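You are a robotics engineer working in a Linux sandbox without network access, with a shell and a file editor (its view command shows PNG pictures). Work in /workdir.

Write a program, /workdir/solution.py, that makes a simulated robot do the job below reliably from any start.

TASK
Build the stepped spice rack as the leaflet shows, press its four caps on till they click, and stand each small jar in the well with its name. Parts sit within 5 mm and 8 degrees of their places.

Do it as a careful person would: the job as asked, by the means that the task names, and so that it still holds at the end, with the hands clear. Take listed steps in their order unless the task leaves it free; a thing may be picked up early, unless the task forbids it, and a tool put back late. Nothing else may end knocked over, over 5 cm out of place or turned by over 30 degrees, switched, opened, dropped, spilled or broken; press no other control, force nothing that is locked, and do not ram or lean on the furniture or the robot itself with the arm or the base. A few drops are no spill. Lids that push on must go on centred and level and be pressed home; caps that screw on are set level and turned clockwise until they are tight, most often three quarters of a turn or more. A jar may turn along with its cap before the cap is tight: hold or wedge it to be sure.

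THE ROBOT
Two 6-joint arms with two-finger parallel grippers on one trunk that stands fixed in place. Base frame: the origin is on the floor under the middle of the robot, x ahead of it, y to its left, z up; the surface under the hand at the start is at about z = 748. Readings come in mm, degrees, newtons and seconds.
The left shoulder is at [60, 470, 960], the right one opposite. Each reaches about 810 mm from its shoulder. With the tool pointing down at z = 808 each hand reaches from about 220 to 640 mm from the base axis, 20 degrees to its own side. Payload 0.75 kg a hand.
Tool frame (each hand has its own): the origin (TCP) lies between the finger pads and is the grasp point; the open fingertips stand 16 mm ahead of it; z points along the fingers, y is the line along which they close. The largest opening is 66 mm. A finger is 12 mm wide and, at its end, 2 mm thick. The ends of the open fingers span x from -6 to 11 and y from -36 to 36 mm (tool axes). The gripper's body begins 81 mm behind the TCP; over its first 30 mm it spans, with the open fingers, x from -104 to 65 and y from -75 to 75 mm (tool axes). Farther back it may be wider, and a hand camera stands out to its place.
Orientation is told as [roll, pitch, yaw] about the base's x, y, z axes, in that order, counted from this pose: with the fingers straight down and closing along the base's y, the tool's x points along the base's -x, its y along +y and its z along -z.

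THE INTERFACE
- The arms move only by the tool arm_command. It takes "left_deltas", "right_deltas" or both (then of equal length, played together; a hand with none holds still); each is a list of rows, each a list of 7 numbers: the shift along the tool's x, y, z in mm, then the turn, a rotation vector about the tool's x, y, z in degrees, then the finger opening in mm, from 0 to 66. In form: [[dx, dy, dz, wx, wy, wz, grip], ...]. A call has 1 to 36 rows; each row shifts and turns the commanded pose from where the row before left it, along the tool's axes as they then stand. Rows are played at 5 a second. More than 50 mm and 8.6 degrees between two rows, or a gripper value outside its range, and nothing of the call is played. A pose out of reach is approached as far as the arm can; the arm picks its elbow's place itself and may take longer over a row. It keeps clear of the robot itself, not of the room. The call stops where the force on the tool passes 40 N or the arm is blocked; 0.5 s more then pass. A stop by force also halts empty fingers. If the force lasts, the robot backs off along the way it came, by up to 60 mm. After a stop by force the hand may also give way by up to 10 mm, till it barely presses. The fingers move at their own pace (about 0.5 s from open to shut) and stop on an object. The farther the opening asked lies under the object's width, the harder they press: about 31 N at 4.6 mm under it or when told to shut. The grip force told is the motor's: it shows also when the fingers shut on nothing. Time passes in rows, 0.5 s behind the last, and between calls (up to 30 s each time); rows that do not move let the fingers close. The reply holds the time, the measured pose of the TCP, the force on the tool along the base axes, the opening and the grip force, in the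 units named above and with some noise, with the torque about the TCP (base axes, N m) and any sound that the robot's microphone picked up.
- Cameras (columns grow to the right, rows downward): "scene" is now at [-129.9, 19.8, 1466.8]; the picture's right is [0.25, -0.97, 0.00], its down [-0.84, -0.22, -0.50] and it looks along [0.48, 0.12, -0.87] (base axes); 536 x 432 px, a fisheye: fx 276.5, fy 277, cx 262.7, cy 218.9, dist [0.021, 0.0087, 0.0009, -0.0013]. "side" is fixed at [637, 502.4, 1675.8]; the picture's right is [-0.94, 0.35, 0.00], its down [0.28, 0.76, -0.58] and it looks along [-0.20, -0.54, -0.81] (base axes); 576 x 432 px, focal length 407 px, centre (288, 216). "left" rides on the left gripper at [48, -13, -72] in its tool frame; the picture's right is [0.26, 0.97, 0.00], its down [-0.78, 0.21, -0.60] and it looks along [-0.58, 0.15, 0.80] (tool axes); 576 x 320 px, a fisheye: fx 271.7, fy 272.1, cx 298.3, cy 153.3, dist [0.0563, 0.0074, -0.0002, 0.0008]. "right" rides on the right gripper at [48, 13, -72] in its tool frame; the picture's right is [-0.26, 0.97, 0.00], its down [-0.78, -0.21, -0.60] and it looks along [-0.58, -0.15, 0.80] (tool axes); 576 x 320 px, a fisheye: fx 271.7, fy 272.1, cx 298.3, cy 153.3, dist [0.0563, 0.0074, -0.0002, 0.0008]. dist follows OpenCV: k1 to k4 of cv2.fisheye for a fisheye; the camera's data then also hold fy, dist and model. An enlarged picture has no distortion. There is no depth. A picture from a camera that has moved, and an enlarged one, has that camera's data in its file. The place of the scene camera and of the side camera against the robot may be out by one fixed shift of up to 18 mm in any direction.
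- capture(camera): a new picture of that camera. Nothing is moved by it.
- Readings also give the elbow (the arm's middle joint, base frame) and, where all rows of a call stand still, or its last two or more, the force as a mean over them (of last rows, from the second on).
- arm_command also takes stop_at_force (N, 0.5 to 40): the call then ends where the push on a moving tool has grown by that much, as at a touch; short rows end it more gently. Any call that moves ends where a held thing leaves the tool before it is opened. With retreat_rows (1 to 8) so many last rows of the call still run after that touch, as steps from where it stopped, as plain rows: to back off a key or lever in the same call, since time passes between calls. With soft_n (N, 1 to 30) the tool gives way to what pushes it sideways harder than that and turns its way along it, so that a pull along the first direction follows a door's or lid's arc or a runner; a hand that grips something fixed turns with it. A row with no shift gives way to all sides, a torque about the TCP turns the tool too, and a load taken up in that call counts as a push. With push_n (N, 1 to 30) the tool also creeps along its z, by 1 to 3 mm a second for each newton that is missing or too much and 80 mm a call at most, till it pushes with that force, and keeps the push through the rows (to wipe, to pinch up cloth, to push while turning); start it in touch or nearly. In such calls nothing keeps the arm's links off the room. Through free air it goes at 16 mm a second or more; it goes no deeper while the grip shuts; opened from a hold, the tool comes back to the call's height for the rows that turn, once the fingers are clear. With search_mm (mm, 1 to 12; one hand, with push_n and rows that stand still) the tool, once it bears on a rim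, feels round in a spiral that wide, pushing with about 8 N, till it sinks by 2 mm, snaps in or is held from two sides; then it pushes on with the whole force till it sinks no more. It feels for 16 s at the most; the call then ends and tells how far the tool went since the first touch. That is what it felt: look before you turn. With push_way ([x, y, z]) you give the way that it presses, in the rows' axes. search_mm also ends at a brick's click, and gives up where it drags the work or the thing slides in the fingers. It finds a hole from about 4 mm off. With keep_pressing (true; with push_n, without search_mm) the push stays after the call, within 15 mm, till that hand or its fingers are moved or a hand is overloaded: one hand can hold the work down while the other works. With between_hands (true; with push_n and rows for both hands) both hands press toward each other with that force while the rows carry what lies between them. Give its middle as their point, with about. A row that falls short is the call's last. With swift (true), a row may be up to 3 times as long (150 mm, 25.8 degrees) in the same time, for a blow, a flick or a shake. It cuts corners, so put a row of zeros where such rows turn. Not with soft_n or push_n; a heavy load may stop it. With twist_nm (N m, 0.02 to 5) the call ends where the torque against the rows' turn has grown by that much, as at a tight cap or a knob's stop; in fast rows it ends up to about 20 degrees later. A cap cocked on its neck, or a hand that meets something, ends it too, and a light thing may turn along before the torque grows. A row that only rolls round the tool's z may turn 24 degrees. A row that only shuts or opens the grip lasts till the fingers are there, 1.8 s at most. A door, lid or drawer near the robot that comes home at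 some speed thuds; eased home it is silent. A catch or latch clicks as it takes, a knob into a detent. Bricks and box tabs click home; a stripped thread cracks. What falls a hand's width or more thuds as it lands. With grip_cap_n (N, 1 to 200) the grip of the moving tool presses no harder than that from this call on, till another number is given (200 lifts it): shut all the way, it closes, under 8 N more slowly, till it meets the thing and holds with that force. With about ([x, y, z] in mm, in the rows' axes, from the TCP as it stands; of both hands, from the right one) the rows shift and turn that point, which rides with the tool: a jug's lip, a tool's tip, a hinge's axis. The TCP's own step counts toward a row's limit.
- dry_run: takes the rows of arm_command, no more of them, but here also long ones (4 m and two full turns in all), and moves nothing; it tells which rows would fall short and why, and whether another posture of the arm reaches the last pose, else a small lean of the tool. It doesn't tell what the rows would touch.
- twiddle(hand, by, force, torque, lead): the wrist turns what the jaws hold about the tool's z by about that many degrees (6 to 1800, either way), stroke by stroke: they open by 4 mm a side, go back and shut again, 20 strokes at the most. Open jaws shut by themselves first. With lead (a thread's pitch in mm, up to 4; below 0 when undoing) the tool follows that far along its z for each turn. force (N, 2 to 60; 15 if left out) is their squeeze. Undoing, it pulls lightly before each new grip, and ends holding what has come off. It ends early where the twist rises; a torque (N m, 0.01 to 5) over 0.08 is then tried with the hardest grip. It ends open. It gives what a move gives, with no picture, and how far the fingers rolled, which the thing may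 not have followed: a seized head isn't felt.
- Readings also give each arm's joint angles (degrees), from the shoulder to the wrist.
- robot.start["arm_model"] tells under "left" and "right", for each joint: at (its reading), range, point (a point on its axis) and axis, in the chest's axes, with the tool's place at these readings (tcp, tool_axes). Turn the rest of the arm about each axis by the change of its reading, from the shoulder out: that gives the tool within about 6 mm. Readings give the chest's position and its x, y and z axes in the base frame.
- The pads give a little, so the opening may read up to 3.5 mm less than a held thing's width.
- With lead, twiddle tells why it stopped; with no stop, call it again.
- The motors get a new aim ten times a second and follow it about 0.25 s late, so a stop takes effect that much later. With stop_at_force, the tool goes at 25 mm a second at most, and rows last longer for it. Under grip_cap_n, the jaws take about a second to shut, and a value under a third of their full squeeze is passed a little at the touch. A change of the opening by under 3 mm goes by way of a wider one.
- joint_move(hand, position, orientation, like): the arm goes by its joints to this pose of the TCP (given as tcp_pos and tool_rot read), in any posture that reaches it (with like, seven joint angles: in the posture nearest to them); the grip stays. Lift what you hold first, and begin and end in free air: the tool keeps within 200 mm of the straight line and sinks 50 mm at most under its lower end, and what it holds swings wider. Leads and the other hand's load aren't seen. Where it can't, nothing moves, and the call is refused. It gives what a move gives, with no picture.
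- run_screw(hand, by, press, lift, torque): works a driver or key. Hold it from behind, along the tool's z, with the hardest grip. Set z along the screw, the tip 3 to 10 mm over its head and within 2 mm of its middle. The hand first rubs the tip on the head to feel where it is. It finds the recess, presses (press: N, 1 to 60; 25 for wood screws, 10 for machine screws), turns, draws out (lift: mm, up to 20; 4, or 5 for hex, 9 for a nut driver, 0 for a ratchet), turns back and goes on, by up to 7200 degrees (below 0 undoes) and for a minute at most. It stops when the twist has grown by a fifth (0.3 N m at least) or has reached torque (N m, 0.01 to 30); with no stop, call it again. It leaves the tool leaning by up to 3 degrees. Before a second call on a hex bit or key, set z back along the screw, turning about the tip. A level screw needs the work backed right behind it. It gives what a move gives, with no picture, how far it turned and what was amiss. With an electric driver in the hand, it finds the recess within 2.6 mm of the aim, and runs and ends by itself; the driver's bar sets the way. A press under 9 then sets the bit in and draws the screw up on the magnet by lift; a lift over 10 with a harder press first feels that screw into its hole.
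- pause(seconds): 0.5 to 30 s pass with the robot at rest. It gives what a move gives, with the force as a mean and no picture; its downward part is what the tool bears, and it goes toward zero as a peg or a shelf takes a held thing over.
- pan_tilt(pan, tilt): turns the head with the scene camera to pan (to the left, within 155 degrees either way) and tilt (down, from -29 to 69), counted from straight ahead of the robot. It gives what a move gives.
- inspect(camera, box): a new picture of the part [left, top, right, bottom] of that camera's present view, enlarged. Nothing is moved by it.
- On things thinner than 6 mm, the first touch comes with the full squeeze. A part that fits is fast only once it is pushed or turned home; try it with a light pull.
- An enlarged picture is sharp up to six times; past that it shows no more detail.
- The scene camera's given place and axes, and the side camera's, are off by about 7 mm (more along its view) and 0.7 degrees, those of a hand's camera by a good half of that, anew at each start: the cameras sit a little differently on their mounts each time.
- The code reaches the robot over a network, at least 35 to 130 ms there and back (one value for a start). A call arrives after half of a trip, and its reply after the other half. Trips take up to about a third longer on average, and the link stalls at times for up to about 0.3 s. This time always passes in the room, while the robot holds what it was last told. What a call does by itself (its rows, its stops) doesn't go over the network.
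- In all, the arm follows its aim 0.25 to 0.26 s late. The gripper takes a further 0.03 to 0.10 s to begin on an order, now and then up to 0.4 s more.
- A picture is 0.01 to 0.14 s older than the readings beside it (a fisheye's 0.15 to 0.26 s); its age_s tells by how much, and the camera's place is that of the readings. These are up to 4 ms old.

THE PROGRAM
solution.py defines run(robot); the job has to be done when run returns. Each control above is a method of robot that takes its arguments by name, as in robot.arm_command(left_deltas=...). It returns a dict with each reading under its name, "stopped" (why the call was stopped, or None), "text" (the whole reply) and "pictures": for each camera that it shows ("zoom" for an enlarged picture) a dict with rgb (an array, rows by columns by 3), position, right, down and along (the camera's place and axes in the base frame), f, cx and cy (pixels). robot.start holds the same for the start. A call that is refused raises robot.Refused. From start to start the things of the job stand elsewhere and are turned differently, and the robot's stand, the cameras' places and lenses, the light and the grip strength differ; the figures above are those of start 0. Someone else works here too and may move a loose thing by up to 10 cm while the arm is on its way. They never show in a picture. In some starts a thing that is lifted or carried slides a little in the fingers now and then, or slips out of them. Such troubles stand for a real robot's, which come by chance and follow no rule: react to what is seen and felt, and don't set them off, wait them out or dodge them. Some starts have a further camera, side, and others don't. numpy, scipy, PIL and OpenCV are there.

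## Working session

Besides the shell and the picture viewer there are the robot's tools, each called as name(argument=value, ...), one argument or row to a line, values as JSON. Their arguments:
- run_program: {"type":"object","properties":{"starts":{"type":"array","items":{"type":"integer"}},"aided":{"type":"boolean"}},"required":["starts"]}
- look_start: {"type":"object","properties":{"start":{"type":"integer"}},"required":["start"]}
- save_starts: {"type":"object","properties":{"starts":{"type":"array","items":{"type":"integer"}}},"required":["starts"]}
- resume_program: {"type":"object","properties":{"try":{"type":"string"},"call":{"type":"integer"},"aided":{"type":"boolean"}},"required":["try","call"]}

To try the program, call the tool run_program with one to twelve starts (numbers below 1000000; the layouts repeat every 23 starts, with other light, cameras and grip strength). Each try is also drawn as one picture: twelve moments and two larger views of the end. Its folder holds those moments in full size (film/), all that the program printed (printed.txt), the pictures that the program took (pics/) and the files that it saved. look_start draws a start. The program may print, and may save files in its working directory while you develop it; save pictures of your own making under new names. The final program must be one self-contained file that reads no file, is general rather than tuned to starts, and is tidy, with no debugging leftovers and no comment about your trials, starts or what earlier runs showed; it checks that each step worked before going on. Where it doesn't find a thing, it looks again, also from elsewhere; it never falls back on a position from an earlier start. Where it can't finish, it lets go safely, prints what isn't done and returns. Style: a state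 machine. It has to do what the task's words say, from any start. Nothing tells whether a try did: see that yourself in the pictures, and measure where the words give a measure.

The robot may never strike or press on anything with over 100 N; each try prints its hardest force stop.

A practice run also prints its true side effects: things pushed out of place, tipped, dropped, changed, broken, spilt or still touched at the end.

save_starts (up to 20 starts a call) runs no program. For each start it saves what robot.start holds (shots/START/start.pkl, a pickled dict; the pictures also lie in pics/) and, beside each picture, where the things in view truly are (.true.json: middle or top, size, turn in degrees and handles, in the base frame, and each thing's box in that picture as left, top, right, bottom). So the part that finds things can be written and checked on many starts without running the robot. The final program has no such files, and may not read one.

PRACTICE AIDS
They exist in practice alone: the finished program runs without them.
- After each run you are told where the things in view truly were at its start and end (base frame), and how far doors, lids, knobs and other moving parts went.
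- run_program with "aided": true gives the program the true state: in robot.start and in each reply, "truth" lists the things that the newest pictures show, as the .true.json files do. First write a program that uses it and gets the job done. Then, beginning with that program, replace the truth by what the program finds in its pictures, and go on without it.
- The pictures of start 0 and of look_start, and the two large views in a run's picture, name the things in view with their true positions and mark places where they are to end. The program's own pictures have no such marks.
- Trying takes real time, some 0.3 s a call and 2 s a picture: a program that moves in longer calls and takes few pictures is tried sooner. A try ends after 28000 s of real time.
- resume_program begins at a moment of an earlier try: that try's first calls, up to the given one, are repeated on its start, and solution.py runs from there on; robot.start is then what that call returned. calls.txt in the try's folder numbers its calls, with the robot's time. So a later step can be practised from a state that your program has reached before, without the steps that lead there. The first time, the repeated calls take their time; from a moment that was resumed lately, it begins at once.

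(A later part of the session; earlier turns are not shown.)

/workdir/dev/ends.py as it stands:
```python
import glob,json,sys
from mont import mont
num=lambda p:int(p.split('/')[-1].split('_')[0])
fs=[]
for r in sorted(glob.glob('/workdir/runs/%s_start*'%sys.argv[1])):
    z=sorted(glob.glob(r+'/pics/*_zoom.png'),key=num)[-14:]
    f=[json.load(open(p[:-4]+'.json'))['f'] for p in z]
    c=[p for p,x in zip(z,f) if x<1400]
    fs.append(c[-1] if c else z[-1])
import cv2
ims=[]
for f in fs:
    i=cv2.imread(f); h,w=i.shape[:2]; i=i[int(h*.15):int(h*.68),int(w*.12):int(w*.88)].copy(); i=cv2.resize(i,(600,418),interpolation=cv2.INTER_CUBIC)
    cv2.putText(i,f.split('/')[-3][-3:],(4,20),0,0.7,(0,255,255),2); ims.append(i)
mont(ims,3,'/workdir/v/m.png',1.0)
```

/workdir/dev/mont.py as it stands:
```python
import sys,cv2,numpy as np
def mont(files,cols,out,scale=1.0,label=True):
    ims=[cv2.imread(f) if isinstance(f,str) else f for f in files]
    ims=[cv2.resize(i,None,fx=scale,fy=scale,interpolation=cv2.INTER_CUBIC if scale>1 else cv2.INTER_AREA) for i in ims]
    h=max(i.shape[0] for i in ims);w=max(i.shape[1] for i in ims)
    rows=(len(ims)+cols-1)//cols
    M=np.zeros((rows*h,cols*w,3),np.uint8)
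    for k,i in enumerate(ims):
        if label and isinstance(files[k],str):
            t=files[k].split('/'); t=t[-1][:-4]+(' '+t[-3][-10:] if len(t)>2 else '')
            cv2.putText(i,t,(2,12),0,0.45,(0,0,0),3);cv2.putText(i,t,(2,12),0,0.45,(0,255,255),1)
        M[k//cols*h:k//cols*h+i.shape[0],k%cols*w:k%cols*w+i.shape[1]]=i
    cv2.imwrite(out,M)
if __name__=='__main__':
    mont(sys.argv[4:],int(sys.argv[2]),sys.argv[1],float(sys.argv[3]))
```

run_program(
  starts=[172,173,174,175,176],
)

```text
start 172: the program ran to its end; ended at 1081 s after 586 calls; force stops 0; side effects: none; picture: runs/053_start172/film.png
truly, at the start (base frame, mm): spice rack plinth middle [544.0, 90.0, 770.0], turned -90.0 degrees; stepped side middle [380.0, 180.0, 822.0], turned 180.0 degrees; stepped side middle [379.0, 1.0, 822.0], turned 180.0 degrees; small salt jar middle [362.0, -247.0, 795.0], turned 109.0 degrees; small paprika jar middle [377.0, -389.0, 783.0], turned -8.0 degrees; small dill jar middle [345.0, -146.0, 795.0], turned -155.0 degrees; small turmeric jar middle [696.0, -167.0, 783.0], turned -135.0 degrees; small pepper jar middle [620.0, -150.0, 795.0], turned 50.0 degrees; light jar shelf middle [450.0, 377.0, 767.0], turned -170.0 degrees; small cinnamon jar middle [408.0, -172.0, 795.0], turned 173.0 degrees; small poppy jar middle [494.0, -388.0, 783.0], turned 4.0 degrees; small curry jar middle [511.0, -289.0, 795.0], turned 163.0 degrees; small sumac jar middle [675.0, -315.0, 783.0], turned 45.0 degrees; small rose jar middle [595.0, -306.0, 795.0], turned -8.0 degrees; dark jar shelf middle [447.0, 536.0, 763.0], turned -177.0 degrees; notched rail middle [486.0, 293.0, 770.0], turned 0.0 degrees
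truly, at the end (base frame, mm): spice rack plinth middle [544.0, 90.0, 770.0], turned -90.0 degrees; stepped side middle [545.0, 234.0, 830.0], turned -90.0 degrees; stepped side middle [543.0, -56.0, 830.0], turned -90.0 degrees; small salt jar middle [503.0, 190.0, 840.0], turned 68.0 degrees; small paprika jar middle [502.0, 140.0, 840.0], turned 2.0 degrees; small dill jar middle [504.0, 89.0, 840.0], turned -145.0 degrees; small turmeric jar middle [501.0, 39.0, 840.0], turned -105.0 degrees; small pepper jar middle [502.0, -12.0, 840.0], turned 31.0 degrees; light jar shelf middle [502.0, 89.0, 805.0], turned -90.0 degrees; small cinnamon jar middle [566.0, 190.0, 888.0], turned 123.0 degrees; small poppy jar middle [567.0, 140.0, 888.0], turned 9.0 degrees; small curry jar middle [566.0, 89.0, 888.0], turned -167.0 degrees; small sumac jar middle [565.0, 40.0, 888.0], turned 55.0 degrees; small rose jar middle [565.0, -13.0, 888.0], turned -27.0 degrees; dark jar shelf middle [565.0, 90.0, 853.0], turned -90.0 degrees; notched rail middle [607.0, 89.0, 883.0], turned -90.0 degrees
Backing off: stopped in row 3 (right hand): the held thing left the tool; the commanded pose is now the measured one
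Backing off: stopped in row 4 (right hand): the held thing left the tool; the commanded pose is now the measured one
The rack is built and filled.

start 173: the program ran to its end; ended at 1892 s after 968 calls; force stops 0; side effects: none; picture: runs/053_start173/film.png
truly, at the start (base frame, mm): spice rack plinth middle [618.0, 96.0, 770.0], turned 96.0 degrees; stepped side middle [435.0, 180.0, 822.0], turned -180.0 degrees; stepped side middle [435.0, 0.0, 822.0], turned -180.0 degrees; small salt jar middle [360.0, -379.0, 783.0], turned 97.0 degrees; small paprika jar middle [421.0, -378.0, 783.0], turned 14.0 degrees; small dill jar middle [399.0, -224.0, 795.0], turned 131.0 degrees; small turmeric jar middle [486.0, -303.0, 795.0], turned -82.0 degrees; small pepper jar middle [474.0, -195.0, 795.0], turned 28.0 degrees; light jar shelf middle [540.0, 360.0, 767.0], turned 0.0 degrees; small cinnamon jar middle [695.0, -370.0, 783.0], turned 81.0 degrees; small poppy jar middle [602.0, -271.0, 795.0], turned -18.0 degrees; small curry jar middle [686.0, -306.0, 795.0], turned -78.0 degrees; small sumac jar middle [581.0, -372.0, 783.0], turned 118.0 degrees; small rose jar middle [387.0, -310.0, 795.0], turned -29.0 degrees; dark jar shelf middle [540.0, 450.0, 767.0], turned 0.0 degrees; notched rail middle [540.0, 293.0, 770.0], turned 0.0 degrees
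truly, at the end (base frame, mm): spice rack plinth middle [545.0, 113.0, 770.0], turned 91.0 degrees; stepped side middle [542.0, 258.0, 830.0], turned 91.0 degrees; stepped side middle [547.0, -32.0, 830.0], turned 91.0 degrees; small salt jar middle [586.0, 11.0, 840.0], turned 63.0 degrees; small paprika jar middle [586.0, 65.0, 840.0], turned -98.0 degrees; small dill jar middle [587.0, 116.0, 840.0], turned 22.0 degrees; small turmeric jar middle [584.0, 165.0, 840.0], turned 58.0 degrees; small pepper jar middle [585.0, 215.0, 840.0], turned 50.0 degrees; light jar shelf middle [586.0, 115.0, 805.0], turned 91.0 degrees; small cinnamon jar middle [524.0, 11.0, 888.0], turned -160.0 degrees; small poppy jar middle [523.0, 60.0, 888.0], turned -147.0 degrees; small curry jar middle [522.0, 111.0, 888.0], turned 132.0 degrees; small sumac jar middle [522.0, 162.0, 888.0], turned -51.0 degrees; small rose jar middle [520.0, 213.0, 888.0], turned 108.0 degrees; dark jar shelf middle [523.0, 112.0, 853.0], turned 91.0 degrees; notched rail middle [481.0, 112.0, 883.0], turned 91.0 degrees
Backing off: stopped in row 4 (left hand): the held thing left the tool; the commanded pose is now the measured one
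Backing off: stopped in row 2 (left hand): the held thing left the tool; the commanded pose is now the measured one
Not done: pushing the rack back

start 174: the program ran to its end; ended at 985 s after 512 calls; force stops 0; side effects: none; picture: runs/053_start174/film.png
truly, at the start (base frame, mm): spice rack plinth middle [500.0, -10.0, 770.0], turned -90.0 degrees; stepped side middle [335.0, 80.0, 822.0], turned -180.0 degrees; stepped side middle [335.0, -100.0, 822.0], turned -180.0 degrees; small salt jar middle [504.0, -212.0, 795.0], turned -145.0 degrees; small paprika jar middle [507.0, -320.0, 795.0], turned 149.0 degrees; small dill jar middle [515.0, -503.0, 768.0], turned 1.0 degrees; small turmeric jar middle [398.0, -333.0, 795.0], turned 129.0 degrees; small pepper jar middle [354.0, -258.0, 795.0], turned -10.0 degrees; light jar shelf middle [440.0, 260.0, 767.0], turned 0.0 degrees; small cinnamon jar middle [520.0, -388.0, 795.0], turned 57.0 degrees; small poppy jar middle [585.0, -502.0, 768.0], turned -2.0 degrees; small curry jar middle [421.0, -414.0, 795.0], turned -173.0 degrees; small sumac jar middle [667.0, -342.0, 783.0], turned -36.0 degrees; small rose jar middle [665.0, -266.0, 783.0], turned -86.0 degrees; dark jar shelf middle [440.0, 350.0, 767.0], turned 0.0 degrees; notched rail middle [440.0, 193.0, 770.0], turned 0.0 degrees
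truly, at the end (base frame, mm): spice rack plinth middle [501.0, -10.0, 770.0], turned -90.0 degrees; stepped side middle [501.0, 136.0, 830.0], turned -90.0 degrees; stepped side middle [501.0, -154.0, 830.0], turned -90.0 degrees; small salt jar middle [461.0, 94.0, 840.0], turned -155.0 degrees; small paprika jar middle [461.0, 43.0, 840.0], turned 134.0 degrees; small dill jar middle [461.0, -8.0, 840.0], turned 102.0 degrees; small turmeric jar middle [460.0, -60.0, 840.0], turned 119.0 degrees; small pepper jar middle [461.0, -112.0, 840.0], turned -11.0 degrees; light jar shelf middle [460.0, -10.0, 805.0], turned -90.0 degrees; small cinnamon jar middle [523.0, 93.0, 888.0], turned -48.0 degrees; small poppy jar middle [524.0, 43.0, 888.0], turned 33.0 degrees; small curry jar middle [524.0, -8.0, 888.0], turned -173.0 degrees; small sumac jar middle [523.0, -59.0, 888.0], turned 14.0 degrees; small rose jar middle [524.0, -110.0, 888.0], turned -97.0 degrees; dark jar shelf middle [523.0, -9.0, 853.0], turned -90.0 degrees; notched rail middle [564.0, -9.0, 883.0], turned -90.0 degrees
Backing off: stopped in row 11 (left hand): the held thing left the tool; the commanded pose is now the measured one
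The rack is built and filled.

start 175: the program ran to its end; ended at 1241 s after 652 calls; force stops 0; side effects: none; picture: runs/053_start175/film.png
truly, at the start (base frame, mm): spice rack plinth middle [591.0, 95.0, 770.0], turned -90.0 degrees; stepped side middle [426.0, 184.0, 822.0], turned -180.0 degrees; stepped side middle [427.0, 4.0, 822.0], turned -180.0 degrees; small salt jar middle [727.0, -296.0, 783.0], turned 106.0 degrees; small paprika jar middle [401.0, -321.0, 795.0], turned -135.0 degrees; small dill jar middle [499.0, -382.0, 783.0], turned -5.0 degrees; small turmeric jar middle [544.0, -113.0, 795.0], turned 131.0 degrees; small pepper jar middle [541.0, -192.0, 795.0], turned 100.0 degrees; light jar shelf middle [530.0, 364.0, 767.0], turned 0.0 degrees; small cinnamon jar middle [635.0, -123.0, 795.0], turned 117.0 degrees; small poppy jar middle [584.0, -269.0, 795.0], turned 139.0 degrees; small curry jar middle [511.0, -272.0, 795.0], turned -52.0 degrees; small sumac jar middle [586.0, -392.0, 783.0], turned 128.0 degrees; small rose jar middle [761.0, -189.0, 783.0], turned 91.0 degrees; dark jar shelf middle [607.0, 518.0, 767.0], turned 155.0 degrees; notched rail middle [530.0, 297.0, 770.0], turned 0.0 degrees
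truly, at the end (base frame, mm): spice rack plinth middle [553.0, 93.0, 770.0], turned -89.0 degrees; stepped side middle [551.0, 238.0, 830.0], turned -89.0 degrees; stepped side middle [554.0, -52.0, 830.0], turned -89.0 degrees; small salt jar middle [508.0, 196.0, 840.0], turned 46.0 degrees; small paprika jar middle [508.0, 145.0, 840.0], turned -116.0 degrees; small dill jar middle [511.0, 94.0, 840.0], turned 6.0 degrees; small turmeric jar middle [511.0, 41.0, 840.0], turned -171.0 degrees; small pepper jar middle [512.0, -8.0, 840.0], turned 120.0 degrees; light jar shelf middle [510.0, 93.0, 805.0], turned -89.0 degrees; small cinnamon jar middle [571.0, 196.0, 888.0], turned 28.0 degrees; small poppy jar middle [573.0, 145.0, 888.0], turned 140.0 degrees; small curry jar middle [572.0, 93.0, 888.0], turned -42.0 degrees; small sumac jar middle [574.0, 42.0, 888.0], turned 158.0 degrees; small rose jar middle [575.0, -7.0, 888.0], turned 72.0 degrees; dark jar shelf middle [573.0, 94.0, 853.0], turned -89.0 degrees; notched rail middle [615.0, 94.0, 883.0], turned -89.0 degrees
The rack is built and filled.

start 176: the program ran to its end; ended at 1485 s after 771 calls; force stops 0; side effects: none; picture: runs/053_start176/film.png
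truly, at the start (base frame, mm): spice rack plinth middle [490.0, 99.0, 770.0], turned 85.0 degrees; stepped side middle [335.0, 180.0, 822.0], turned 180.0 degrees; stepped side middle [335.0, 0.0, 822.0], turned 180.0 degrees; small salt jar middle [641.0, -318.0, 783.0], turned 11.0 degrees; small paprika jar middle [566.0, -362.0, 783.0], turned 136.0 degrees; small dill jar middle [353.0, -126.0, 795.0], turned 2.0 degrees; small turmeric jar middle [672.0, -178.0, 768.0], turned 92.0 degrees; small pepper jar middle [494.0, -297.0, 795.0], turned 101.0 degrees; light jar shelf middle [440.0, 360.0, 767.0], turned 0.0 degrees; small cinnamon jar middle [542.0, -200.0, 795.0], turned 37.0 degrees; small poppy jar middle [490.0, -125.0, 795.0], turned -105.0 degrees; small curry jar middle [395.0, -296.0, 795.0], turned 32.0 degrees; small sumac jar middle [570.0, -278.0, 795.0], turned -81.0 degrees; small rose jar middle [333.0, -373.0, 783.0], turned -179.0 degrees; dark jar shelf middle [511.0, 452.0, 767.0], turned 177.0 degrees; notched rail middle [440.0, 293.0, 770.0], turned 0.0 degrees
truly, at the end (base frame, mm): spice rack plinth middle [463.0, 100.0, 770.0], turned 94.0 degrees; stepped side middle [453.0, 244.0, 830.0], turned 94.0 degrees; stepped side middle [474.0, -45.0, 830.0], turned 94.0 degrees; small salt jar middle [512.0, -1.0, 840.0], turned 57.0 degrees; small paprika jar middle [510.0, 52.0, 840.0], turned 122.0 degrees; small dill jar middle [506.0, 103.0, 840.0], turned -72.0 degrees; small turmeric jar middle [502.0, 153.0, 840.0], turned -38.0 degrees; small pepper jar middle [498.0, 205.0, 840.0], turned -11.0 degrees; light jar shelf middle [505.0, 103.0, 805.0], turned 94.0 degrees; small cinnamon jar middle [450.0, -3.0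, 888.0], turned 92.0 degrees; small poppy jar middle [447.0, 48.0, 888.0], turned -118.0 degrees; small curry jar middle [443.0, 98.0, 888.0], turned -2.0 degrees; small sumac jar middle [440.0, 150.0, 888.0], turned -76.0 degrees; small rose jar middle [436.0, 200.0, 888.0], turned -83.0 degrees; dark jar shelf middle [443.0, 98.0, 853.0], turned 94.0 degrees; notched rail middle [400.0, 95.0, 883.0], turned 94.0 degrees
The rack is built and filled.
```

```bash
cd /workdir/dev; timeout 20 python ends.py 053; cmp ../solution.py ../v/solution_053.py && echo same
```

```text
same
```

View /workdir/v/m.png

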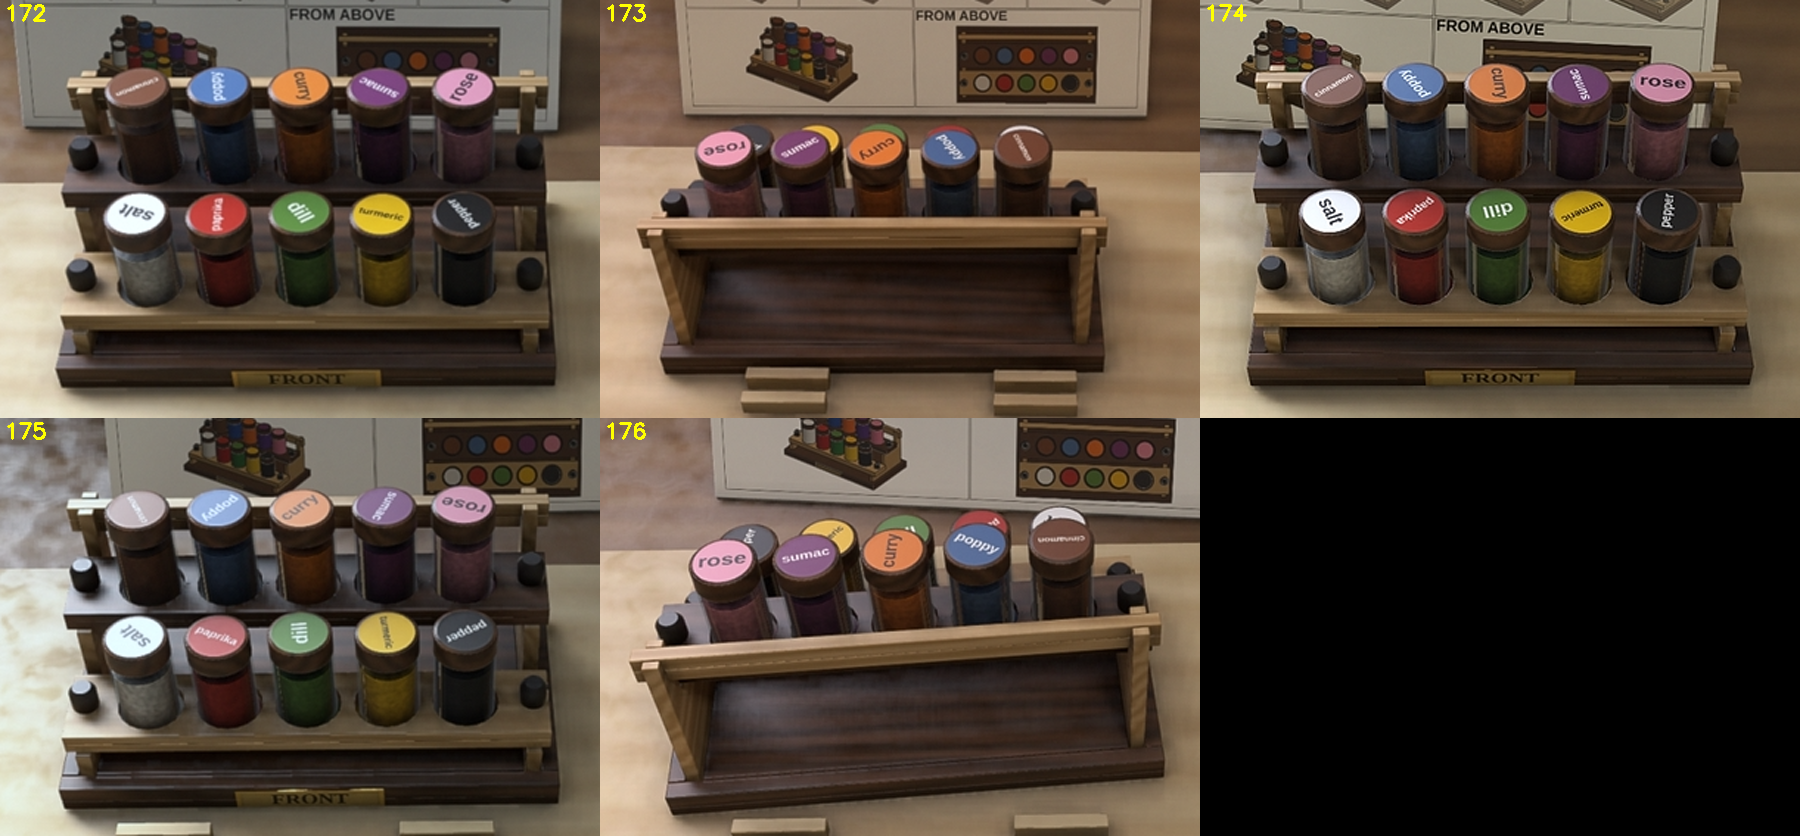

